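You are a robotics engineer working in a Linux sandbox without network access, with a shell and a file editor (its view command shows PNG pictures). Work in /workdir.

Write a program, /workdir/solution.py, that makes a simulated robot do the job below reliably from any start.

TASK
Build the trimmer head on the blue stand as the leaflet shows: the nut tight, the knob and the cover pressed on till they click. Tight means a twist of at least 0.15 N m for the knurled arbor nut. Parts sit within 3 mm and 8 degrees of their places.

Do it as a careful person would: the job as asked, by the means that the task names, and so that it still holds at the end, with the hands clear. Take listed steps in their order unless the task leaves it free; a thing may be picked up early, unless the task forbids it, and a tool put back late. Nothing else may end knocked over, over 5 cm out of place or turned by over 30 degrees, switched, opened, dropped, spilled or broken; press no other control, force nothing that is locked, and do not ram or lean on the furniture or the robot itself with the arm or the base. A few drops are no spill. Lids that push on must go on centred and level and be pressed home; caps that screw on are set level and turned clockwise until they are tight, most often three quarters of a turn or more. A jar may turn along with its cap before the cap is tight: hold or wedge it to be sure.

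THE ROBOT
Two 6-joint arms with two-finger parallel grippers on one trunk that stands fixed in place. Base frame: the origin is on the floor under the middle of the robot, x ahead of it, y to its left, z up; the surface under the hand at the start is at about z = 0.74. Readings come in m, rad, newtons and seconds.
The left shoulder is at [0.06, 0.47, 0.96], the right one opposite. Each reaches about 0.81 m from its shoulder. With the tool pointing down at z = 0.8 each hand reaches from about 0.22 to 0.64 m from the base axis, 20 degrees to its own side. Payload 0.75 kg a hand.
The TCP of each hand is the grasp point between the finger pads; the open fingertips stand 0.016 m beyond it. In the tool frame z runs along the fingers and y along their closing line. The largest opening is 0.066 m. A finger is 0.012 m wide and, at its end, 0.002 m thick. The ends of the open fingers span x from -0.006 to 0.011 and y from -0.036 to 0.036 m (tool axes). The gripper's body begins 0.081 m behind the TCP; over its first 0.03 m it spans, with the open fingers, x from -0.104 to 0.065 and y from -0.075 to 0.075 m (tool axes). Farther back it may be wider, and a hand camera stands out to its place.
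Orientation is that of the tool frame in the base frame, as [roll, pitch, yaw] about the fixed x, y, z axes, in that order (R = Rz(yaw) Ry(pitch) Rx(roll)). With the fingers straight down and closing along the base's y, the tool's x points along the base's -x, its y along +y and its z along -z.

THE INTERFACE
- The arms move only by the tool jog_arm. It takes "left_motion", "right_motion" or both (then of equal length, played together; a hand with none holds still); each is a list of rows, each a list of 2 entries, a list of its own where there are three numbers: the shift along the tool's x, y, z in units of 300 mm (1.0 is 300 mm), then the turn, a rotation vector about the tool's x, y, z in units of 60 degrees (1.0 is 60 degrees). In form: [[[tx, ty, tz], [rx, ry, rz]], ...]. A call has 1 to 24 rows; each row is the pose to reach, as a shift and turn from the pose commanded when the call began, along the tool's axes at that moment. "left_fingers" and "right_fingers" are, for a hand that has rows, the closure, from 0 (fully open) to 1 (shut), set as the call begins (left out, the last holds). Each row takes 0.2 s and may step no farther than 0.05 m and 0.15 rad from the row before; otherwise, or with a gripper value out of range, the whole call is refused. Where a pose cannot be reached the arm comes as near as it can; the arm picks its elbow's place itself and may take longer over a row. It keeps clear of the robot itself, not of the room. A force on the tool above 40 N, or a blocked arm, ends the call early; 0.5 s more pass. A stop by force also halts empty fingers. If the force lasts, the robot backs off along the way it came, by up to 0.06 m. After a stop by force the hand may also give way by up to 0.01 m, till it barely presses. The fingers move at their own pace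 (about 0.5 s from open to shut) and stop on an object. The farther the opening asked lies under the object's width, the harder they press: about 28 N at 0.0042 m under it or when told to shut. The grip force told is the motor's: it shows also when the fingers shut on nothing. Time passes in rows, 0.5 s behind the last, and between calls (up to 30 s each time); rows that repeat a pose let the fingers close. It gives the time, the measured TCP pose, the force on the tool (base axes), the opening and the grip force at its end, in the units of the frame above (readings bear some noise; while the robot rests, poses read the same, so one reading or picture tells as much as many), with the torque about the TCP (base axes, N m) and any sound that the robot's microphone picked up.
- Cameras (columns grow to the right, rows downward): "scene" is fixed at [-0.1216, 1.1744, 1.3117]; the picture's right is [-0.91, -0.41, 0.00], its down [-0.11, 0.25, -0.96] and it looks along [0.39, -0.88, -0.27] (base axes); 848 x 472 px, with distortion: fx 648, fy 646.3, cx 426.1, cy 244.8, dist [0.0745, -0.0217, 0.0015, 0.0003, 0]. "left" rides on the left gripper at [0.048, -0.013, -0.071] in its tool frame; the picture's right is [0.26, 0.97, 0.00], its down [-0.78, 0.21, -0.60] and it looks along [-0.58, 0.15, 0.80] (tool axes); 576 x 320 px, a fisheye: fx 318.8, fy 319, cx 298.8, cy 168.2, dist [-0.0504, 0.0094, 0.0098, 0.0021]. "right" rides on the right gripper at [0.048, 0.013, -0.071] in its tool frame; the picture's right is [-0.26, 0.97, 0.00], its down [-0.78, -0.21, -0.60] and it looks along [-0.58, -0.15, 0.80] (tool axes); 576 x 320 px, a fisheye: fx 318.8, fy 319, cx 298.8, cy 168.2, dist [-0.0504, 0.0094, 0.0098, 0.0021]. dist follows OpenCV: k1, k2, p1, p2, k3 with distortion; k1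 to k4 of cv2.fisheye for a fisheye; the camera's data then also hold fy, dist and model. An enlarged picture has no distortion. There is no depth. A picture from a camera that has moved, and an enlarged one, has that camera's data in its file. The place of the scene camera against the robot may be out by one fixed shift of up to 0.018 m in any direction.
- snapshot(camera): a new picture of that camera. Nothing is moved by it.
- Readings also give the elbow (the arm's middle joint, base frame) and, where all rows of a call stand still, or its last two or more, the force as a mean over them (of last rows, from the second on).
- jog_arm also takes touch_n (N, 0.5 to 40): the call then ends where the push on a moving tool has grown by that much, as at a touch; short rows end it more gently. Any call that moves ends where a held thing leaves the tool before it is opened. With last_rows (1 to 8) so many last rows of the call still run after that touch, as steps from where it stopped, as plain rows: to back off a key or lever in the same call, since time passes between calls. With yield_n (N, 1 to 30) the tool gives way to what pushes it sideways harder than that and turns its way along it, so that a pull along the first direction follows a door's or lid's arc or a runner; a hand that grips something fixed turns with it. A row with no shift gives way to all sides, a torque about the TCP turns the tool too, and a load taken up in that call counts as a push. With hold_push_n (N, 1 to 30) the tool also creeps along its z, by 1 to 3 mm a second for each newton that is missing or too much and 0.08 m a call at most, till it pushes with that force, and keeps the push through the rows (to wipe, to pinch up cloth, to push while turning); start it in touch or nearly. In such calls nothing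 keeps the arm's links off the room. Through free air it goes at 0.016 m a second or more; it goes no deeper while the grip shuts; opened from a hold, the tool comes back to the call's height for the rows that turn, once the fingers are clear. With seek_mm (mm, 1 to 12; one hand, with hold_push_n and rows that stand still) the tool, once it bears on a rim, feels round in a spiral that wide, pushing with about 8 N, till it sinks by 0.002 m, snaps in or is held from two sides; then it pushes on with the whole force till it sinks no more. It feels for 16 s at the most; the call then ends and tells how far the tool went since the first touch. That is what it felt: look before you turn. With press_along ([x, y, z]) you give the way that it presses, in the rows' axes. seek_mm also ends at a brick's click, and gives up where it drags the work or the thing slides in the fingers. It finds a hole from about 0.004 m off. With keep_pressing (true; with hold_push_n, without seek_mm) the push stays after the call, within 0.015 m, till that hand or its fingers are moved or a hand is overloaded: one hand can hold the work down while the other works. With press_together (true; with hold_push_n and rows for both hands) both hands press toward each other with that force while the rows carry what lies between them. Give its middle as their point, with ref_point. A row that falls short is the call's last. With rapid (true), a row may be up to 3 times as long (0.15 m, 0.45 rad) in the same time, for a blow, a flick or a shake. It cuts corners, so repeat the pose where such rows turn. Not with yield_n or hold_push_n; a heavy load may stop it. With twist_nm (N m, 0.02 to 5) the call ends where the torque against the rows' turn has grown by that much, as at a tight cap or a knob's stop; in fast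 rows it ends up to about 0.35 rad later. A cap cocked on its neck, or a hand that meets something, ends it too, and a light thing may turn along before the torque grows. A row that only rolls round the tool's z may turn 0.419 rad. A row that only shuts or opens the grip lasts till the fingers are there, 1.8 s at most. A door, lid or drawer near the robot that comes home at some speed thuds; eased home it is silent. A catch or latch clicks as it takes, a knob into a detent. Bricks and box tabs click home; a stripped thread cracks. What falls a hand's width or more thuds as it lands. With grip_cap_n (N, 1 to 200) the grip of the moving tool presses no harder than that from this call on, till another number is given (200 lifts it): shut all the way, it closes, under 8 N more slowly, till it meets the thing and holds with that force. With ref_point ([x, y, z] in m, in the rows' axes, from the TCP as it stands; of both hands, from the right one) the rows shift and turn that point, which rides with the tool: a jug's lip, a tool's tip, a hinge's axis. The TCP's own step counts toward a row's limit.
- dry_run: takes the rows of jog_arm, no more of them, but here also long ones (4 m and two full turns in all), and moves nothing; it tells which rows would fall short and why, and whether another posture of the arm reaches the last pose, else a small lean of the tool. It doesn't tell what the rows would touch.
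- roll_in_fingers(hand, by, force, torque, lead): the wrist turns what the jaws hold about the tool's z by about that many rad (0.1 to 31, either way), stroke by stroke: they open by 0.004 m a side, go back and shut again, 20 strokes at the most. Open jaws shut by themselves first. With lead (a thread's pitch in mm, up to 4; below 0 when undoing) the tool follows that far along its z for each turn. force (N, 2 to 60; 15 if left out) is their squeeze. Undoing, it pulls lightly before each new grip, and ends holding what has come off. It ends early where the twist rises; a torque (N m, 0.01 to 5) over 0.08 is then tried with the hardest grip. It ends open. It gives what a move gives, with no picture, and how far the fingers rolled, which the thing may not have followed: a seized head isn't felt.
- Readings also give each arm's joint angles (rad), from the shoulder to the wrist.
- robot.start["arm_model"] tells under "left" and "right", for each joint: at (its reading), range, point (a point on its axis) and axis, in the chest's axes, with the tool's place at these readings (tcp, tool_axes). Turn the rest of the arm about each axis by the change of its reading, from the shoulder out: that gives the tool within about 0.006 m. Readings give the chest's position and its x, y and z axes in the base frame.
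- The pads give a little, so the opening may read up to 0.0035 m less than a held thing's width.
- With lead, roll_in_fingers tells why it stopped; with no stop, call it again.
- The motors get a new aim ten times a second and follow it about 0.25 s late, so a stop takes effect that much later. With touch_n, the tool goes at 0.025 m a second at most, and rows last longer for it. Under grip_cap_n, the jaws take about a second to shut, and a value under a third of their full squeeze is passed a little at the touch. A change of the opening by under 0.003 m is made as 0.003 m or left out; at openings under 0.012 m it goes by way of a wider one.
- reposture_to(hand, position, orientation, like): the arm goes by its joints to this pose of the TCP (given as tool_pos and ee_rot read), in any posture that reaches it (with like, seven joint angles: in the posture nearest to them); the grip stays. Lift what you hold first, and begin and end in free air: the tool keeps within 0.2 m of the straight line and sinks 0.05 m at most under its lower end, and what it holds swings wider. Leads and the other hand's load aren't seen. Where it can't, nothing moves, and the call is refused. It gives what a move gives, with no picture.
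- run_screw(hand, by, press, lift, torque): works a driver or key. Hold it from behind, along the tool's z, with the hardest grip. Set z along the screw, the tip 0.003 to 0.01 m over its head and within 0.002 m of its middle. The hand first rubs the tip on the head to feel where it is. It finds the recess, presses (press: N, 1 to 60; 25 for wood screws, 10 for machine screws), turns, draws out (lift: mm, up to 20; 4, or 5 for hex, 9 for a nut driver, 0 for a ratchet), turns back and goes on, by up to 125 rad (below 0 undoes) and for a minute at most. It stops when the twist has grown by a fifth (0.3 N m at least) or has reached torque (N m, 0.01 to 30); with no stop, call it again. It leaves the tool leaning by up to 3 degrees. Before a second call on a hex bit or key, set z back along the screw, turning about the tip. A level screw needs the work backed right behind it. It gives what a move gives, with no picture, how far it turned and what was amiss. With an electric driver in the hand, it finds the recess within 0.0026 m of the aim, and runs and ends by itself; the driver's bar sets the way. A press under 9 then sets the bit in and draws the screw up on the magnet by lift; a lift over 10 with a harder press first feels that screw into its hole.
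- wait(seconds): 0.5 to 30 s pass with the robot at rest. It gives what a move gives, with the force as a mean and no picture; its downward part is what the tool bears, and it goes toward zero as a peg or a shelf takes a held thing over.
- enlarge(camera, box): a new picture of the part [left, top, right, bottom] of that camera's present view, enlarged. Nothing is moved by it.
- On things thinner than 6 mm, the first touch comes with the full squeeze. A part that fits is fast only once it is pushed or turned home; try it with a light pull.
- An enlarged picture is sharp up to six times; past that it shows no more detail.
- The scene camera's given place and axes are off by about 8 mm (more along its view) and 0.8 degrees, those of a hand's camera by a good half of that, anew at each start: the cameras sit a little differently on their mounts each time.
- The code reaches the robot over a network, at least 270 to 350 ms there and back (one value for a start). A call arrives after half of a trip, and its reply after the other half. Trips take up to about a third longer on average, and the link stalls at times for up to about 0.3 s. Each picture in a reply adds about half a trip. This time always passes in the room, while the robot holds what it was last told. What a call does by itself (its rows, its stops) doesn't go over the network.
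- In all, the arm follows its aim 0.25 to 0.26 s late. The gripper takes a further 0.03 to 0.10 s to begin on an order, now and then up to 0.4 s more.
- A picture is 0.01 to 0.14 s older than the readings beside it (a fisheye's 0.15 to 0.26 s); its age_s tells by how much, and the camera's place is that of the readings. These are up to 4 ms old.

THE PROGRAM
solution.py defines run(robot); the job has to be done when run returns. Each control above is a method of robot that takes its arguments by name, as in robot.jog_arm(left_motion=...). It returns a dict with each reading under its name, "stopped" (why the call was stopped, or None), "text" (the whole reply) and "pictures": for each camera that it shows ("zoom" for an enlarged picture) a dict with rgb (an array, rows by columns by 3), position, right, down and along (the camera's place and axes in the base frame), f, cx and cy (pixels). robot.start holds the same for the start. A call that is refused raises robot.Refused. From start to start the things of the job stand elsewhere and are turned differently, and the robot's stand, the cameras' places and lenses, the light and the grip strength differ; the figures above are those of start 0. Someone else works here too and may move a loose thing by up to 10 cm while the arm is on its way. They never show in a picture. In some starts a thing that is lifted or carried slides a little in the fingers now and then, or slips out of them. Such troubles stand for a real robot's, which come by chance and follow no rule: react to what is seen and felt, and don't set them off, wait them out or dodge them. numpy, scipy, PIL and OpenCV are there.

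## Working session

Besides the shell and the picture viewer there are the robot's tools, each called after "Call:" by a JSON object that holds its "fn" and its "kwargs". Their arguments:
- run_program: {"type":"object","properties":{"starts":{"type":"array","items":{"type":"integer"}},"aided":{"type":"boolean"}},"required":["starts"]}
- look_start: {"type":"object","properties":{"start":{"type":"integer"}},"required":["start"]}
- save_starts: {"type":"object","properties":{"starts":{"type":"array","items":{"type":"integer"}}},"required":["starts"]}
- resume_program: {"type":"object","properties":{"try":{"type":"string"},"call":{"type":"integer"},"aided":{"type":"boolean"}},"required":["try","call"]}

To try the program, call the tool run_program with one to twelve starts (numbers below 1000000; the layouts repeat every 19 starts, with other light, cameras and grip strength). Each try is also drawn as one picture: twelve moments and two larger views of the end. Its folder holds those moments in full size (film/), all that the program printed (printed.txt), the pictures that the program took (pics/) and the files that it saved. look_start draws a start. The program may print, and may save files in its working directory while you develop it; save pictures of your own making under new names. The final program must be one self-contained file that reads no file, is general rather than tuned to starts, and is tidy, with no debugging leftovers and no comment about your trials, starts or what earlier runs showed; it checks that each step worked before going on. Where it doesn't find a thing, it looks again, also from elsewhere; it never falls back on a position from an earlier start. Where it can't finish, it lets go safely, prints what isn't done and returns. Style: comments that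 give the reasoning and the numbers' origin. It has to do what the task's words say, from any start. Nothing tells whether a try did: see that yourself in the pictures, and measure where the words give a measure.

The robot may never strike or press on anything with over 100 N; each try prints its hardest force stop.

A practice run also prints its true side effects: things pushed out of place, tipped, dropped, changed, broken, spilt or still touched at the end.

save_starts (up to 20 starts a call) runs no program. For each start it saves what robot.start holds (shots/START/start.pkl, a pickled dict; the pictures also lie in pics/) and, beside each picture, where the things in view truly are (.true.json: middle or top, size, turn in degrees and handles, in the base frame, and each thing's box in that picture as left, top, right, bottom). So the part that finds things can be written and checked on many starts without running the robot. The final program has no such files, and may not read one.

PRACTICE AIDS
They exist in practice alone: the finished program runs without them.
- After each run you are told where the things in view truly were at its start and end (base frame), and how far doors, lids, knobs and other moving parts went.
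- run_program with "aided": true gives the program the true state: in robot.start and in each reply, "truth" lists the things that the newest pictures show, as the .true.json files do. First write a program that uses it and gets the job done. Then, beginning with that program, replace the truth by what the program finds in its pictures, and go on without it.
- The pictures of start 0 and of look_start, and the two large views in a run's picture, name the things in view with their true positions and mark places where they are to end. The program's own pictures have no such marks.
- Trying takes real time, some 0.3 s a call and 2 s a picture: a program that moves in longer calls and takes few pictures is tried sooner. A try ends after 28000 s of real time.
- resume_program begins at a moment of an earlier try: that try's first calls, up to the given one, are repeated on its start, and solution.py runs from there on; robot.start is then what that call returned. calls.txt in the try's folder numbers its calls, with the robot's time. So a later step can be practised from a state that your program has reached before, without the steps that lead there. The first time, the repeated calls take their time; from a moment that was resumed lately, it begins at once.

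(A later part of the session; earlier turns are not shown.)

```bash
cd /workdir && cat build.sh src/00_head.py src/10_shape.py src/20_fit.py
```

```text
#!/bin/bash
# build.sh [dev main] : concatenates the sources into solution.py
cd /workdir; cat src/*.py "$@" > solution.py; python3 -c "import ast;ast.parse(open('solution.py').read())"
"""Builds the trimmer head on the blue stand.

The leaflet's order: housing on the stand's key, washer, nut, two eyelets, spring,
spool, knob, cover.

The arms read their pose several degrees wrong and their joints stick, while the fits
have about a millimetre of play. So each part has an edge model that is fitted to
enlarged pictures of the hand cameras, and each grasp and each fit is steered by where
part, fingers and seat lie to one another in such pictures.

Poses are 4 x 4 matrices in metres and radians; the part models are in millimetres.
"""
import cv2
import numpy as np
from scipy.spatial.transform import Rotation

MM = 1e-3
DEG = np.pi / 180
UP = np.array([0.0, 0.0, 1.0])


class Trouble(Exception):
    """A step did not work out; the text says what was seen or felt."""


# ----------------------------------------------------------------------------- poses

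def rot(v):
    """Rotation matrix of a rotation vector."""
    return cv2.Rodrigues(np.asarray(v, float))[0]


def rotvec(R):
    return Rotation.from_matrix(R).as_rotvec()


def pose(R=None, p=(0, 0, 0)):
    T = np.eye(4)
    T[:3, 3] = p
    if R is not None:
        T[:3, :3] = R
    return T


def inv(T):
    return pose(T[:3, :3].T, -T[:3, :3].T @ T[:3, 3])


def apply(T, points):
    return np.asarray(points) @ T[:3, :3].T + T[:3, 3]


def shift(x=0.0, y=0.0, z=0.0):
    return pose(None, (x, y, z))


def spin(angle):
    return pose(rot(UP * angle))


def norm(v):
    return float(np.linalg.norm(v))


def unit(v):
    return np.asarray(v, float) / max(norm(v), 1e-12)


def wrap(angle, period=2 * np.pi):
    return (angle + period / 2) % period - period / 2


def between(a, b):
    """The angle between two directions."""
    return float(np.arccos(np.clip(unit(a) @ unit(b), -1, 1)))


def swing(a, b):
    """The least rotation that takes direction a to direction b."""
    return rot(unit(np.cross(a, b)) * between(a, b))


def heading(v):
    return float(np.arctan2(v[1], v[0]))


def flat(angle):
    return np.array([np.cos(angle), np.sin(angle), 0.0])


def nudged(T, d):
    """T shifted by d[:3] and turned about its own origin by d[3:], both in outer axes."""
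    return pose(rot(d[3:]) @ T[:3, :3], T[:3, 3] + d[:3])


def gap(A, B):
    """The d for which nudged(A, d) is B."""
    return np.r_[B[:3, 3] - A[:3, 3], rotvec(B[:3, :3] @ A[:3, :3].T)]


# ----------------------------------------------------------------------- part models

class Shape:
    """The edges that a part shows in a picture, and the solids that hide edges (mm)."""

    def __init__(self, name, spacing, fold=0):
        self.name = name
        self.spacing = spacing      # between the sampled points of an edge
        self.fold = fold            # how often it repeats round its z; 0 for a round part
        self.points = np.zeros((0, 3))
        self.tangents = np.zeros((0, 3))
        self.walls, self.tubes, self.boxes, self.cuts = [], [], [], []

    def _add(self, points, tangents):
        self.points = np.vstack([self.points, points])
        self.tangents = np.vstack([self.tangents, tangents])

    def ring(self, r, z, keep=None):
        n = max(12, int(2 * np.pi * round(r) / self.spacing))
        a = (np.arange(n) + 0.5) * 2 * np.pi / n
        if keep:
            a = a[keep(a)]
        self._add(np.c_[r * np.cos(a), r * np.sin(a), np.full(len(a), z)],
                  np.c_[-np.sin(a), np.cos(a), np.zeros(len(a))])

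    def line(self, a, b):
        a, b = np.array(a, float), np.array(b, float)
        n = max(2, int(round(norm(b - a)) / self.spacing))
        self._add(a + np.outer((np.arange(n) + 0.5) / n, b - a), np.tile(unit(b - a), (n, 1)))

    def path(self, corners):
        for a, b in zip(corners, corners[1:]):
            self.line(a, b)

    def wall(self, r, z0, z1):
        """A cylinder wall, whose two outlines depend on where it is seen from."""
        self.walls.append((r, z0, z1))

    def edges(self, eye):
        """Edge points and their directions for a camera at eye (part frame, mm)."""
        points, tangents = [self.points], [self.tangents]
        for r, z0, z1 in self.walls:
            if norm(eye[:2]) > 1.15 * r:
                n = max(2, int(round(z1 - z0) / self.spacing))
                z = z0 + (np.arange(n) + 0.5) / n * (z1 - z0)
                for side in (-1, 1):
                    a = heading(eye) + side * np.arccos(r / norm(eye[:2]))
                    points.append(r * flat(a) + np.outer(z, UP))
                    tangents.append(np.tile(UP, (n, 1)))
        return np.vstack(points), np.vstack(tangents)

    def holds(self, P, grow=0.0):
        """Which points (part frame, mm) lie in the part, grown by so much."""
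        r, z = np.hypot(P[..., 0], P[..., 1]), P[..., 2]
        inside = np.zeros(r.shape, bool)
        for r0, r1, z0, z1 in self.tubes:
            inside |= (r >= r0 - grow * (r0 > 0)) & (r < r1 + grow) & (z > z0 - grow) & (z < z1 + grow)
        for lo, hi in self.boxes:
            inside |= ((P > np.array(lo) - grow) & (P < np.array(hi) + grow)).all(-1)
        for lo, hi in self.cuts:
            inside &= ~((P > np.array(lo) + grow) & (P < np.array(hi) - grow)).all(-1)
        return inside


# ---------------------------------------------------------------------- edge fitting

class View:
    """An enlarged (pinhole) picture; eye is the camera's pose: x right, y down, z along."""

    def __init__(self, picture, eye):
        self.rgb = np.ascontiguousarray(picture["rgb"])
        self.f, self.centre = picture["f"], np.array([picture["cx"], picture["cy"]])
        self.eye = eye
        self.size = self.rgb.shape[0]
        # On a log scale an edge in the shade or on the black spool counts like one in the light.
        self.log = np.log(self.rgb.astype(np.float32) + 25)
        self._slopes, self._maps = {}, None

    def project(self, points):
        c = apply(inv(self.eye), points)
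        return self.centre + self.f * c[..., :2] / np.maximum(c[..., 2:], 1e-3)

    def ray(self, uv):
        return self.eye[:3, :3] @ unit(np.r_[(np.asarray(uv) - self.centre) / self.f, 1])

    def on_plane(self, uv, z):
        ray = self.ray(uv)
        return self.eye[:3, 3] + ray * (z - self.eye[2, 3]) / min(ray[2], -1e-3)

    def shows(self, uv, margin=4):
        return ((uv > margin) & (uv < self.size - 1 - margin)).all(-1)

    def slopes(self, blur):
        """The picture's gradients, and the strength that grain alone gives them."""
        if blur not in self._slopes:
            soft = cv2.GaussianBlur(self.log, (0, 0), blur)
            gx = cv2.Sobel(soft, cv2.CV_32F, 1, 0, scale=1 / 8)
            gy = cv2.Sobel(soft, cv2.CV_32F, 0, 1, scale=1 / 8)
            grain = float(np.median(np.linalg.norm(gx[::4, ::4], axis=2)))
            self._slopes[blur] = gx, gy, grain
        return self._slopes[blur]

    def crossings(self, uv, normals, reach):
        """Up to six edges along each normal: their offsets (px) and how clear they are (0 to 1)."""
        gx, gy, grain = self.slopes(1.0)
        t = np.arange(-reach - 1, reach + 2)
        along = np.c_[-normals[:, 1], normals[:, 0]]
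        sx = sy = 0
        for side in (-2.0, 0.0, 2.0):   # a short stretch of the edge averages the grain out
            at = (uv + side * along)[:, None] + t[None, :, None] * normals[:, None]
            at = at.astype(np.float32)
            sx = sx + cv2.remap(gx, at, None, cv2.INTER_LINEAR) / 3
            sy = sy + cv2.remap(gy, at, None, cv2.INTER_LINEAR) / 3
        nx, ny = normals[:, 0, None, None], normals[:, 1, None, None]
        across = np.linalg.norm(sx * nx + sy * ny, axis=2)
        askew = np.linalg.norm(sy * nx - sx * ny, axis=2)
        a, b, c = across[:, :-2], across[:, 1:-1], across[:, 2:]
        strength = np.where((b >= a) & (b > c), np.maximum(b - 2 * askew[:, 1:-1], 0), 0)
        offset = t[1:-1] + 0.5 * (a - c) / np.minimum(a - 2 * b + c, -1e-9)
        best = np.argsort(-strength, axis=1)[:, :6]
        strength = np.take_along_axis(strength, best, 1)
        level = 0.008 + 1.5 * grain
        return np.take_along_axis(offset, best, 1), strength ** 2 / (strength ** 2 + level ** 2)

    def maps(self):
        """For 12 directions of an edge's normal, at a quarter size: is such an edge near?"""
        if self._maps is None:
            gx, gy, grain = self.slopes(1.5)
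            xx, yy, xy = (gx * gx).sum(2), (gy * gy).sum(2), (gx * gy).sum(2)
            angle = 0.5 * np.arctan2(2 * xy, xx - yy)
            strength = np.sqrt(xx + yy)
            grid = np.mgrid[:self.size, :self.size][::-1].astype(np.float32)
            step = np.array([np.cos(angle), np.sin(angle)])
            ridge = np.ones(strength.shape, bool)
            for side in (-1, 1):
                ridge &= strength >= cv2.remap(strength, *(grid + side * step), cv2.INTER_LINEAR)
            clear = ridge * strength ** 2 / (strength ** 2 + (0.012 + 2 * grain) ** 2)
            n = self.size // 4
            self._maps = []
            for k in range(12):
                like = np.exp(-0.5 * (wrap(angle - k * np.pi / 12, np.pi) / 0.2) ** 2)
                small = (clear * like)[:4 * n, :4 * n].reshape(n, 4, n, 4).max((1, 3)).astype(np.float32)
                near = cv2.dilate(small, np.ones((3, 3)))
                far = cv2.dilate(small, np.ones((5, 5)))
                self._maps.append(0.3 * small + 0.4 * near + 0.3 * far)
        return self._maps


RAY_STEPS = np.r_[np.arange(0.7, 12, 0.7), np.arange(12, 100, 1.8)]   # mm; no wall is under 2 mm


def seen_edges(view, shape, T, screens=()):
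    """The edge points of shape at T that neither it nor a screen (shape, pose) hides."""
    eye = apply(inv(T), view.eye[:3, 3]) / MM
    P, D = shape.edges(eye)
    keep = view.shows(view.project(apply(T, P * MM)))
    P, D = P[keep], D[keep]
    toward = (eye - P) / np.linalg.norm(eye - P, axis=1, keepdims=True)
    rays = P[:, None] + RAY_STEPS[None, :, None] * toward[:, None]
    # An edge that points at the camera shrinks to a dot.
    hidden = shape.holds(rays, -0.25).any(1) | (np.abs((D * toward).sum(1)) > 0.97)
    for other, at in screens:
        hidden |= other.holds(apply(inv(at) @ T, rays * MM) / MM, 0.3).any(1)
    return P[~hidden] * MM, D[~hidden]


def outline(view, T, P, D):
    uv = view.project(apply(T, P))
    d = view.project(apply(T, P + 1e-4 * D)) - uv
    d /= np.maximum(np.linalg.norm(d, axis=1, keepdims=True), 1e-9)
    return uv, np.c_[-d[:, 1], d[:, 0]]


class Fit:
    """A fitted pose, the share of the model's edges that the picture bears out, and the
    information matrix (1 / covariance) of the pose."""

    def __init__(self, T, score=0.0, count=0, info=None):
        self.T, self.score, self.count, self.info = T, score, count, info


def firmness(shift_sd, tilt_sd, turn_sd, axis=UP):
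    """Information matrix of a pose known to these spreads; turn is about axis."""
    along = np.outer(axis, axis)
    info = np.zeros((6, 6))
    info[:3, :3] = np.eye(3) / np.square(shift_sd)
    info[3:, 3:] = (np.eye(3) - along) / tilt_sd ** 2 + along / turn_sd ** 2
    return info


def refine(view, shape, T, prior, screens=(), reaches=(14, 7, 4, 3), anchor=None):
    """Gauss-Newton on the distances between the model's edges and the picture's."""
    anchor = T if anchor is None else anchor
    fit = Fit(T)
    for reach in reaches:
        P, D = seen_edges(view, shape, T, screens)
        if len(P) < 12:
            return Fit(T)
        uv, normals = outline(view, T, P, D)
        offsets, clear = view.crossings(uv, normals, reach)
        for spread in (reach / 2, reach / 2.6, reach / 3.3):
            W = apply(T, P)
            c = apply(inv(view.eye), W)
            pull = np.c_[normals, -(normals * c[:, :2]).sum(1) / c[:, 2]] * (view.f / c[:, 2:])
            pull = pull @ view.eye[:3, :3].T
            J = np.c_[pull, np.cross(W - T[:3, 3], pull)]
            miss = offsets - ((view.project(W) - uv) * normals).sum(1)[:, None]
            like = clear * np.exp(-0.5 * (miss / spread) ** 2)
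            pick = like.argmax(1)[:, None]
            miss, like = np.take_along_axis(miss, pick, 1)[:, 0], np.take_along_axis(like, pick, 1)[:, 0]
            # Neighbouring points share their errors, so each counts as 2.5 spreads unsure.
            w = like / (2.5 * spread) ** 2
            info = J.T @ (w[:, None] * J)
            T = nudged(T, np.linalg.solve(info + prior, J.T @ (w * miss) + prior @ gap(T, anchor)))
        fit = Fit(T, float((clear * np.exp(-0.5 * ((offsets - ((view.project(apply(T, P)) - uv)
                  * normals).sum(1)[:, None]) / 1.3) ** 2)).max(1).mean()), len(P), info)
    return fit


def slide(view, shape, T, radius, screens=()):
    """Shifts the model's outline over the picture by up to radius (m); gives the best
    match and the pose moved there, across the line of sight."""
    P, D = seen_edges(view, shape, T, screens)
    if len(P) < 12:
        return 0.0, T
    step = max(1, len(P) // 130)
    uv, normals = outline(view, T, P[::step], D[::step])
    depth = apply(inv(view.eye), T[:3, 3])[2]
    n = int(min(radius * view.f / depth / 4, 60)) + 1
    maps = view.maps()
    key = ("padded", n)
    if key not in view._slopes:
        view._slopes[key] = np.pad(np.array(maps), ((0, 0), (n, n), (n, n)))
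    padded = view._slopes[key]
    bins = np.round(np.arctan2(normals[:, 1], normals[:, 0]) / np.pi * 12).astype(int) % 12
    total = np.zeros((2 * n + 1, 2 * n + 1), np.float32)
    for (x, y), k in zip((uv // 4).astype(int), bins):
        total += padded[k, y:y + 2 * n + 1, x:x + 2 * n + 1]
    y, x = np.unravel_index(total.argmax(), total.shape)
    move = view.eye[:3, :2] @ np.array([x - n, y - n]) * 4 * depth / view.f
    return float(total[y, x]) / len(uv), pose(T[:3, :3], T[:3, 3] + move)


def search(view, shape, guesses, radius, prior, screens=(), tries=4):
    """The best fit near any of the guessed poses."""
    slid = sorted((slide(view, shape, T, radius, screens) for T in guesses), key=lambda s: -s[0])
    fits = [refine(view, shape, T, prior, screens) for _, T in slid[:tries]]
    return max(fits, key=lambda fit: fit.score)
```

```bash
cd /workdir && cat src/30_arm.py dv.py shapes_dev.py dev/e1.py dev/base1.py dev/collect.py
```

```text
# ------------------------------------------------------------------------------ arms

# Where the hand cameras are said to sit on their tools (the mean of their given poses).
MOUNTS = {"left": pose(rot([-0.5438, -0.4190, 1.2641]), [0.0492, -0.0123, -0.0714]),
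          "right": pose(rot([-0.4477, -0.5827, 1.7595]), [0.0467, 0.0123, -0.0718])}
# The middle between the fingertips' ends, in the tool frame. All hand poses below are of this point.
TIP = shift(0.0027, 0.0, 0.0174)
OPEN = 0.066
# Upper arm and forearm add up to 0.606 m; the rest is room for the friction offsets.
STRETCH = 0.592
WRIST_TO_TIP = 0.217
JOINTS = [0, 1, 3, 4, 5, 6]     # the model's third joint is a dummy


def hand_down(facing, lean=0.0):
    """Fingers down, the camera looking toward heading facing, the tips leaning that way."""
    return rot(UP * facing) @ rot([0, -lean, 0]) @ np.diag([-1.0, 1.0, -1.0])


class Arm:
    """One arm, steered by its joints.

    Each joint is a spring to its aim with dry friction: it stands still until the aim leads
    by some milliradians. The class keeps track of the aim and adds that lead to it."""

    def __init__(self, robot, side):
        self.robot, self.side = robot, side
        model, chest = robot.start["arm_model"][side], np.array(robot.start["chest position"])
        self.home = np.array(model["at"])[JOINTS]
        self.limits = np.array(model["range"])[JOINTS]
        self.pivots = np.array(model["point"])[JOINTS] + chest
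        self.axes = np.array([unit(a) for a in np.array(model["axis"])[JOINTS]])
        self.home_pose = pose(Rotation.from_matrix(np.array(model["tool_axes"]).T).as_matrix(),
                              np.array(model["tcp"]) + chest)
        self.shoulder = self.pivots[1]
        self.offsets = np.zeros(6)      # true joint angles less the read ones
        self.mount = MOUNTS[side]
        self.fingertips = TIP
        self.bias = np.zeros(6)         # the middle of each joint's dead band
        self.read(robot.start)
        self.aim = self.q.copy()

    # --- kinematics

    def tool(self, q):
        """The tool's pose at these joint angles, and its Jacobian."""
        T, axes, pivots = np.eye(4), [], []
        for axis, pivot, angle in zip(self.axes, self.pivots, q - self.home):
            axes.append(T[:3, :3] @ axis)
            pivots.append(apply(T, pivot))
            R = rot(axis * angle)
            T = T @ pose(R, pivot - R @ pivot)
        T = T @ self.home_pose
        return T, np.vstack([np.cross(axes, T[:3, 3] - np.array(pivots)).T, np.array(axes).T])

    def solve(self, T, q):
        """Joint angles near q that give the tool pose T, or None."""
        q = np.array(q, float)
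        for _ in range(60):
            now, J = self.tool(q)
            miss = gap(now, T)
            if np.abs(miss).max() < 1e-6:
                return q
            step = np.linalg.solve(J.T @ J + 1e-7 * np.eye(6), J.T @ miss)
            q += step * min(1, 0.3 / np.abs(step).max())
        return None

    def bearing(self, point):
        return heading(np.asarray(point) - self.shoulder)

    def stretch(self, T):
        """How far the wrist is from the shoulder with the fingertips at T."""
        return norm(T[:3, 3] - WRIST_TO_TIP * T[:3, 2] - self.shoulder)

    def twist(self, T):
        """How far the camera's side of the hand is turned from facing the shoulder."""
        natural = swing(-UP, T[:3, 2]) @ flat(self.bearing(T[:3, 3] - WRIST_TO_TIP * T[:3, 2]))
        return float(np.arctan2(np.cross(natural, -T[:3, 0]) @ -T[:3, 2], natural @ -T[:3, 0]))

    def angles(self, T):
        """The joint readings that truly put the fingertips at T, or None if out of reach."""
        if self.stretch(T) > STRETCH + 0.008:
            return None
        hand = 1.0 if self.side == "right" else -1.0    # the arms mirror each other
        wrist = T[:3, 3] - WRIST_TO_TIP * T[:3, 2]
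        seed = np.array([hand * self.bearing(wrist), 0.3, 1.6, 0.0, 1.2, -hand * self.twist(T)])
        q = self.solve(T @ inv(self.fingertips), seed)
        if q is None:
            return None
        q = q - self.offsets
        inside = (q > self.limits[:, 0] + 0.06).all() and (q < self.limits[:, 1] - 0.06).all()
        return q if inside and q[4] > 0.12 else None

    def tips(self, q=None):
        return self.tool((self.q if q is None else q) + self.offsets)[0] @ self.fingertips

    def eye(self, q=None):
        return self.tool((self.q if q is None else q) + self.offsets)[0] @ self.mount

    # --- readings and commands

    def read(self, reply):
        name = self.side + "_"
        T = pose(Rotation.from_euler("xyz", reply[name + "ee_rot"]).as_matrix(), reply[name + "tool_pos"])
        # The tool's pose is read ten times finer than the joint angles are.
        coarse = np.array(reply[name + "joint angles"])[JOINTS]
        fine = self.solve(T, coarse)
        self.q = coarse if fine is None or np.abs(fine - coarse).max() > 0.03 else fine
        self.force = np.array(reply[name + "contact_force"])
        self.moment = np.array(reply[name + "moment"])
        self.width = reply[name + "gripper_width"]
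        self.reply = reply

    def play(self, aims, **options):
        """Sends joint aims, one a row."""
        base, rows = inv(self.tool(self.aim)[0]), []
        for q in aims:
            D = base @ self.tool(q)[0]
            rows.append([list(D[:3, 3] / 0.3), list(rotvec(D[:3, :3]) / (np.pi / 3))])
        reply = self.robot.jog_arm(**{self.side + "_motion": rows}, **options)
        self.aim = np.array(aims[-1])
        self.read(reply)
        return reply

"""dev helpers"""
import glob,json,pickle,cv2,numpy as np,sys,time
np.set_printoptions(precision=4,suppress=True,linewidth=170)
from mont import mont
from truth import truth
def load_src(upto='99'):
    g={}
    src=''.join(open(f).read() for f in sorted(glob.glob('/workdir/src/*.py')) if f.split('/')[-1][:2]<=upto)
    open('/tmp/src_all.py','w').write(src)
    exec(compile(src,'/tmp/src_all.py','exec'),g); return g
globals().update({k:v for k,v in load_src().items() if not k.startswith('__')})
def pic(path):
    d=json.load(open(path.replace('.png','.json'))); d['rgb']=cv2.imread(path)[:,:,::-1].copy(); return d
def eye_of(d):
    return pose(Rotation.from_matrix(np.array([d['right'],d['down'],d['along']]).T).as_matrix(),d['position'])
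def view(run,n):
    d=pic(glob.glob(f'/workdir/runs/{run}*/pics/{n:03d}_zoom.png')[0]); return View(d,eye_of(d))
def draw(v,items,scale=1,text='',gain=1):
    im=cv2.resize(np.clip(v.rgb[:,:,::-1].astype(float)*gain,0,255).astype(np.uint8),None,fx=scale,fy=scale,interpolation=cv2.INTER_CUBIC)
    for it in items:
        sh,T=it[:2]; sc=it[2] if len(it)>2 else ()
        P,D=seen_edges(v,sh,T,sc)
        if not len(P): continue
        uv,n=outline(v,T,P,D); o,c=v.crossings(uv,n,3); ok=(c*np.exp(-.5*(o/1.3)**2)).max(1)>.4
        for p,k in zip(uv,ok): cv2.circle(im,tuple(np.round(((p+.5)*scale-.5)*8).astype(int)),10,(0,255,0) if k else (0,0,255),-1,cv2.LINE_AA,3)
    cv2.putText(im,text,(4,16),0,.5,(0,255,255),1,cv2.LINE_AA)
    return im
def shape_fit(make,par,obs,free=None,rounds=(6,4,3,3),screens=None):
    """obs: list of [view,T]; fits dimensions and poses together"""
    from scipy.optimize import least_squares
    par=dict(par); free=free or list(par)
    for reach in rounds:
        sh=make(**par); data=[]
        for i,ob in enumerate(obs):
            v,T=ob[:2]; sc=ob[2] if len(ob)>2 else ()
            T=ob[1]=refine(v,sh,T,firmness(.02,.2,.2 if sh.fold else 1e-3,T[:3,2]),sc,(reach,3)).T
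            eye=apply(inv(T),v.eye[:3,3])/MM; P,D=sh.edges(eye); Pv,_=seen_edges(v,sh,T,sc)
            idx=np.array([np.abs(P*MM-p).sum(1).argmin() for p in Pv])
            uv,n=outline(v,T,P[idx]*MM,D[idx]); o,c=v.crossings(uv,n,reach)
            like=c*np.exp(-.5*(o/(reach/2))**2); k=like.argmax(1); r=np.arange(len(k))
            dP=[]
            for f in free:
                p2=dict(par); p2[f]+=1e-4; P2=make(**p2).edges(eye)[0]
                dP.append((P2-P)[idx]/1e-4 if len(P2)==len(P) else 0*P[idx])
            data.append((v,T,P[idx],np.array(dP),uv+n*o[r,k][:,None],n,np.sqrt(like[r,k])))
        m=len(free)
        def res(x):
            out=[x[:m]*2]
            for i,(v,T,P,dP,tg,n,w) in enumerate(data):
                d=x[m+6*i:m+6*i+6]; Q=P+np.tensordot(x[:m],dP,1)
                out+=[((v.project(apply(nudged(T,d*1e-3),Q*MM))-tg)*n).sum(1)*w,d*1e-3,[0 if sh.fold else d[3:]@T[:3,2]*100]]
            return np.concatenate(out)
        s=least_squares(res,np.zeros(m+6*len(obs)),loss='soft_l1',f_scale=.7)
        for f,d in zip(free,s.x): par[f]+=d
        for i,ob in enumerate(obs): ob[1]=nudged(ob[1],s.x[m+6*i:m+6*i+6]*1e-3)
    sd=np.sqrt(np.diag(np.linalg.pinv(s.jac.T@s.jac)))[:m]
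    print(', '.join(f'{f}={par[f]:.2f}(±{e:.2f})' for f,e in zip(free,sd)))
    return par
import inspect
def defaults(f): return {k:v.default for k,v in inspect.signature(f).parameters.items()}
def dataset(name,runs='007'):
    out=[]
    for f in sorted(glob.glob(f'/workdir/runs/{runs}_*/data.pkl')):
        data,model=pickle.load(open(f,'rb'))
        for d in data:
            if d['name']==name:
                p=dict(d['pic']); p['rgb']=cv2.imdecode(p['rgb'],1); d['v']=View(p,eye_of(p)); d['run']=f.split('/')[-2]; d['model']=model; out.append(d)
    return out
def tpose(t,h):
    return pose(rot(UP*t['yaw']*DEG),np.array(t['centre'])-[0,0,h*MM/2])
from dv import *
def rect(s,x,y,z): s.path([(x,y,z),(-x,y,z),(-x,-y,z),(x,-y,z),(x,y,z)])
def stand(R=64.9,rc=63.0,z0=2,z1=14,z2=16,rh=20.6,zh0=29,rhc=20.1,zh=29.6,kx=10.9,ky=5.8,zk0=32.5,tx=10,ty=4.9,zk=34,rs=3.9,zs=50.9):
    s=Shape('stand',2.5,2)
    s.ring(R,z0);s.ring(R,z1);s.ring(rc,z2);s.ring(rh,z2);s.ring(rh,zh0);s.ring(rhc,zh);s.wall(rh,z2,zh0)
    s.spacing=1.2
    s.ring(rs,zs)
    rect(s,kx,ky,zh); rect(s,tx,ty,zk); rect(s,kx,ky,zk0)
    s.tubes=[(0,R,0,z1),(0,rc,0,z2),(0,rh,0,zh0),(0,rhc,0,zh),(0,5,0,zs-1),(0,rs,0,zs)]; s.boxes=[((-kx,-ky,0),(kx,ky,zk0)),((-tx,-ty,0),(tx,ty,zk))]
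    return s
def away(a): return np.abs(np.sin(a))>.3
def housing(R=46,ri=43.5,H=42,rb=46,rf=43,zf=4,hx=11.3,hy=6.3,sy=6.5,sx0=42,sx1=45,sz=18,sz1=40):
    s=Shape('housing',2.2,2)
    s.ring(R,H,away);s.ring(ri,H,away);s.ring(rb,0,away);s.ring(rf,zf,away);s.wall(R,0,H)
    s.spacing=1.3
    rect(s,hx,hy,zf); rect(s,hx,hy,0)
    for k in(1,-1):
        for x in (sx0,sx1): s.path([(k*x,sy,sz1),(k*x,sy,sz),(k*x,-sy,sz),(k*x,-sy,sz1)])
    s.tubes=[(0,R,0,zf),(ri,R,0,H)]; s.cuts=[((-hx,-hy,-5),(hx,hy,zf+1)),((-60,-sy,sz),(60,sy,60))]
    return s
def washer(R=16,ri=5.5,H=3):
    s=Shape('washer',1.2); s.ring(R,H);s.ring(R,0);s.ring(ri,H);s.ring(ri,0); s.tubes=[(ri,R,0,H)]; return s
def nut(R=9.9,rt=9.5,ri=5.1,H=16,z0=.5):
    s=Shape('nut',.9); s.ring(rt,H);s.ring(R,z0);s.ring(ri,H);s.wall(R,1,H-1); s.tubes=[(ri,R,0,H-.6),(ri,rt,0,H)]; return s
def eyelet(a=4.3,b=9,g=2.2,c=6,H=20,rb=4.5,zb=10,t=.7):
    s=Shape('eyelet',.9,2)
    top=[(a,b),(g,b),(g,c),(-g,c),(-g,b),(-a,b),(-a,-b),(-g,-b),(-g,-c),(g,-c),(g,-b),(a,-b),(a,b)]
    s.path([(x,y,H) for x,y in top])
    for i in(1,-1):
        s.line((i*a,-b,0),(i*a,b,0))
        for j in(1,-1):
            s.line((i*a,j*b,0),(i*a,j*b,H)); s.line((i*g,j*b,3),(i*g,j*b,H))
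        an=np.arange(20)*np.pi/10
        s._add(np.c_[np.full(20,i*(a+t)),rb*np.cos(an),zb+rb*np.sin(an)],np.c_[0*an,-np.sin(an),np.cos(an)])
    s.boxes=[((-a,-b,0),(-g,b,H)),((g,-b,0),(a,b,H)),((-a,-c,2),(a,c,H))]
    return s
def knob(R=20,rt=16.5,H=22,z1=17):
    s=Shape('knob',1.5); s.ring(rt,H); s.ring(R,0); s.wall(R,0,z1); s.ring(R,z1); s.tubes=[(0,R,0,z1),(0,rt,0,H)]; return s
def spool(R=38,z1=2.5,z2=17.5,z3=20,rh=18,zh=42,rp=8,zp0=49,rt=7,zp=50):
    s=Shape('spool',2); s.ring(R,0);s.ring(R,z1);s.ring(R,z2);s.ring(R,z3);s.ring(rh,z3);s.ring(rh,zh);s.wall(rh,z3,zh)
    s.spacing=1.3; s.ring(rp,zh);s.ring(rp,zp0);s.ring(rt,zp)
    s.tubes=[(0,R,0,z1),(0,33,0,z3),(0,R,z2,z3),(0,rh,0,zh),(0,rp,0,zp0),(0,rt,0,zp)]; return s
def cover(R=49,z0=6,z1=9,ro=26,ri=21.5,H=24):
    s=Shape('cover',2); s.ring(R,z0);s.ring(R,z1);s.ring(ro,z1);s.ring(ro,H);s.ring(ri,H);s.wall(ro,z1,H)
    s.tubes=[(ri,R,z0,z1),(ri,ro,z0,H)]; return s
def calib(make,name,h,fixed,rounds=(9,6,4,3),n=6,sel=None,par=None,gain=1,zs=(-.005,0,.005),show=None):
    D=[d for d in dataset(name) if d['truth']['tilt']==0 and (sel is None or sel(d))]
    par=dict(defaults(make),**(par or {})); obs=[]; sh=make(**par)
    for d in D:
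        T=tpose(d['truth'],h); ray=unit(T[:3,3]-d['v'].eye[:3,3])
        f=search(d['v'],sh,[pose(T[:3,:3],T[:3,3]+ray*z) for z in zs],.025,firmness(.02,.06,.06 if sh.fold else 1e-3)); print('%.2f'%f.score,end=' ')
        obs.append([d['v'],f.T,(),f.score])
    med=np.median([o[3] for o in obs]); obs=[o for o in obs if o[3]>.6*med]
    par=shape_fit(make,par,obs,[k for k in par if k not in fixed],rounds)
    idx=show or np.linspace(0,len(obs)-1,n).astype(int)
    return par,obs,[draw(obs[i][0],[(make(**par),obs[i][1])],gain=gain) for i in idx]
import pickle
np.set_printoptions(precision=1,suppress=True,linewidth=200)
def run(robot):
    log=[]
    for side in('left','right'):
        A=Arm(robot,side); sg=1 if side=='left' else -1
        def rec(tag):
            log.append(dict(side=side,tag=tag,q=A.q,aim=A.aim,F=A.force,M=A.moment,t=A.reply['time_s'],qr=np.array(A.reply[side+'_joint angles'])[JOINTS],J=A.tool(A.q)[1]))
        for p in ([.3,.25*sg,.9],[.42,.2*sg,.86],[.42,.02*sg,.86],[.24,.33*sg,.86]):
            q=A.angles(pose(hand_down(A.bearing(p)),p)); T=A.tool(q)[0]
            r=robot.reposture_to(hand=side,position=list(T[:3,3]),orientation=list(Rotation.from_matrix(T[:3,:3]).as_euler('xyz')),like=list(np.insert(q,2,0)))
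            A.read(r); A.aim=q; rec('rep'); print(r['time_s'],(q-A.q)*1e3,r['text'][-200:] if p[0]==.3 else '')
            rng=np.random.default_rng(1)
            for k in range(36):
                A.play([q+(A.aim-q)*.3+rng.choice([-1,1],6)*rng.uniform(.3,1,6)*[.02,.035,.03,.02,.025,.03]]+[]); rec('step')
                if k%6==0: A.play([A.aim]*3); rec('hold')
        p=[.25,.35*sg,1.0]; q=A.angles(pose(hand_down(A.bearing(p)),p)); A.play([A.aim+(q-A.aim)*k/12 for k in range(1,13)])
    pickle.dump(log,open('log.pkl','wb'))
import numpy as np, cv2, json, pickle, time
from scipy.spatial.transform import Rotation as Rot
np.set_printoptions(precision=4,suppress=True,linewidth=160)
def rv(v): return cv2.Rodrigues(np.asarray(v,float))[0]
def logR(R): return Rot.from_matrix(R).as_rotvec()
def pose(R=None,p=(0,0,0)):
    T=np.eye(4); T[:3,3]=p
    if R is not None: T[:3,:3]=R
    return T
inv=np.linalg.inv
def down(yaw,tilt=0,az=0):
    R=rv([0,0,yaw])@np.diag([-1.,1,-1])
    return rv(np.array([np.sin(az),-np.cos(az),0])*tilt)@R
class Kin:
    def __init__(s,start,n):
        m=start['arm_model'][n]; j=[0,1,3,4,5,6]; s.n=n
        s.at=np.array(m['at'])[j]; s.pt=np.array(m['point'])[j]+[0,0,.96]; s.ax=np.array(m['axis'])[j]
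        s.ax/=np.linalg.norm(s.ax,axis=1)[:,None]
        s.T0=pose(Rot.from_matrix(np.array(m['tool_axes']).T).as_matrix(),np.array(m['tcp'])+[0,0,.96])
        s.sh=s.pt[1]
    def fk(s,q):
        T=np.eye(4); A=[];P=[]
        for i in range(6):
            A.append(T[:3,:3]@s.ax[i]); P.append(T[:3,:3]@s.pt[i]+T[:3,3])
            R=rv(s.ax[i]*(q[i]-s.at[i])); T=T@pose(R,s.pt[i]-R@s.pt[i])
        T=T@s.T0; A=np.array(A)
        return T,np.vstack([np.cross(A,T[:3,3]-np.array(P)).T,A.T])
    def ik(s,T,q):
        q=np.array(q,float)
        for i in range(60):
            C,J=s.fk(q); e=np.r_[T[:3,3]-C[:3,3],logR(T[:3,:3]@C[:3,:3].T)]
            if np.abs(e).max()<1e-7: return q
            d=np.linalg.solve(J.T@J+1e-7*np.eye(6),J.T@e); q+=d*min(1,.3/np.abs(d).max())
        return None
class Arm:
    def __init__(s,robot,name):
        s.robot,s.n=robot,name; s.k=Kin(robot.start,name); s.log=[]; s.qc=None; s.take(robot.start); s.qc=s.q.copy()
    def take(s,r):
        s.r=r; s.T=pose(Rot.from_euler('xyz',r[s.n+'_ee_rot']).as_matrix(),r[s.n+'_tool_pos'])
        s.qr=np.array(r[s.n+'_joint angles'])[[0,1,3,4,5,6]]; s.q=s.k.ik(s.T,s.qr)
        s.F=np.array(r[s.n+'_contact_force']); s.M=np.array(r[s.n+'_moment']); s.w=r[s.n+'_gripper_width']; s.g=r[s.n+'_finger_force']
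        s.tau=s.k.fk(s.q)[1].T@np.r_[s.F,s.M]
        s.log.append(dict(t=r['time_s'],q=s.q,qr=s.qr,qc=s.qc,tau=s.tau,T=s.T,F=s.F,M=s.M))
    def play(s,qs,fingers=None,**kw):
        C=inv(s.k.fk(s.qc)[0]); rows=[]
        for q in qs:
            D=C@s.k.fk(q)[0]; rows.append([list(D[:3,3]/.3),list(logR(D[:3,:3])/(np.pi/3))])
        a={s.n+'_motion':rows}
        if fingers is not None: a[s.n+'_fingers']=fingers
        r=s.robot.jog_arm(**a,**kw); s.qc=np.array(qs[-1]); s.take(r)
        if r['stopped']: print('STOP',r['stopped'])
        return r
    def goq(s,q,step=.03,astep=.12,**kw):
        A,B=s.k.fk(s.qc)[0],s.k.fk(q)[0]
        n=int(max(np.linalg.norm(A[:3,3]-B[:3,3])/step,np.abs(q-s.qc).sum()/astep))+1
        qs=[s.qc+(q-s.qc)*k/n for k in range(1,n+1)]
        for i in range(0,n,24): s.play(qs[i:i+24],**kw)
    def go(s,T,**kw):
        q=s.k.ik(T,s.qc); assert q is not None
        s.goq(q,**kw)
    def az(s,p): return np.arctan2(p[1]-s.k.sh[1],p[0]-s.k.sh[0])
    def zoom(s,c,half):
        x=int(np.clip(c[0],half,576-half)); y=int(np.clip(c[1],10,310)); hy=min(half,y,320-y)
        return s.robot.enlarge(camera=s.n,box=[x-half,y-hy,x+half,y+hy])
def TR(r,n,i=0): return [t for t in r['truth'] if t['name'].endswith(n)][i]
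def proj(A,c):
    cam=pose(np.array([[.26,.97,0],[-.78,.21,-.6],[-.58,.15,.8]]).T,[.048,-.013,-.071]) if A.n=='left' else pose(np.array([[-.26,.97,0],[-.78,-.21,-.6],[-.58,-.15,.8]]).T,[.048,.013,-.071])
    x,y,z=(inv(A.T@cam)@np.r_[c,1])[:3]; r=np.hypot(x,y); th=np.arctan2(r,z); t=th*(1-.0504*th**2+.0094*th**4+.0098*th**6)
    return np.array([298.8+318.8*t*x/r,168.2+319*t*y/r]),np.sqrt(x*x+y*y+z*z)
def run(robot):
    L,Rr=Arm(robot,'left'),Arm(robot,'right'); data=[]; rng=np.random.default_rng(int(robot.start['left_tool_pos'][0]*1e4))
    truth={}
    def upd(r):
        seen={}
        for t in r.get('truth') or []:
            k=t['name'].split()[-1]; seen.setdefault(k,[]).append(t)
        for k,v in seen.items():
            if k!='eyelet' or len(v)==2 or k not in truth: truth[k]=v
    upd(robot.start)
    def shot(A,name,i,rad):
        c=np.array(truth[name][i]['centre']); u,d=proj(A,c)
        r=A.zoom(u,int(max(48,rad/d*320+14))); p=r['pictures']['zoom']; upd(r)
        data.append(dict(name=name,arm=A.n,pic={k:(v if k!='rgb' else cv2.imencode('.png',v)[1]) for k,v in p.items()},T=A.T,q=A.q,qc=A.qc,qr=A.qr,truth=truth[name][i],w=A.w))
    def shots(A,name,rad,d,n,i=0,yr=1.2):
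        for k in range(n):
            for tr in range(200):
                c=np.array(truth[name][i]['centre']); az=A.az(c); yw=az+rng.uniform(-yr,yr)
                R=down(yw,np.radians(rng.uniform(-22,28)),yw)@rv([rng.uniform(-.15,.15),0,0])
                cam=np.array([.048,-.013 if A.n=='left' else .013,-.071]); al=rv([0,.2,0])@np.array([-.58,.15 if A.n=='left' else -.15,.8])
                p=c-R@(cam+al*d*rng.uniform(1,1.15)); W=p-R[:,2]*.2
                if np.linalg.norm(W-A.k.sh)<.59 and p[2]>.82: break
            else: return
            A.go(pose(R,p)); shot(A,name,i,rad)
    def fingers(A,p):
        A.go(pose(down(A.az(p)),p))
        for cl in (0,.25,.5,.75,1,0):
            A.play([A.qc]*4,fingers=cl)
            for half,cy in ((150,190),(288,160)) if cl in (0,.5) else ((110,170),):
                p=A.zoom((300,cy),half)['pictures']['zoom']
                data.append(dict(name='fingers',arm=A.n,pic={k:(v if k!='rgb' else cv2.imencode('.png',v)[1]) for k,v in p.items()},T=A.T,w=A.w))
    Rr.go(pose(down(.6),[.25,-.35,1.0]))
    fingers(L,[.25,.2,.9])
    shots(L,'stand',.07,.19,14,yr=1.8); shots(L,'stand',.028,.17,4)
    shots(L,'housing',.055,.19,7); shots(L,'washer',.018,.15,4); shots(L,'nut',.012,.15,4); shots(L,'eyelet',.012,.15,4,0); shots(L,'eyelet',.012,.15,4,1)
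    L.go(pose(down(-.6),[.25,.35,1.0]))
    fingers(Rr,[.25,-.2,.9])
    shots(Rr,'stand',.07,.19,14,yr=1.8)
    shots(Rr,'spring',.02,.16,5); shots(Rr,'knob',.025,.16,5); shots(Rr,'spool',.045,.19,5); shots(Rr,'cover',.052,.19,5)
    pickle.dump((data,robot.start['arm_model']),open('data.pkl','wb'))
```

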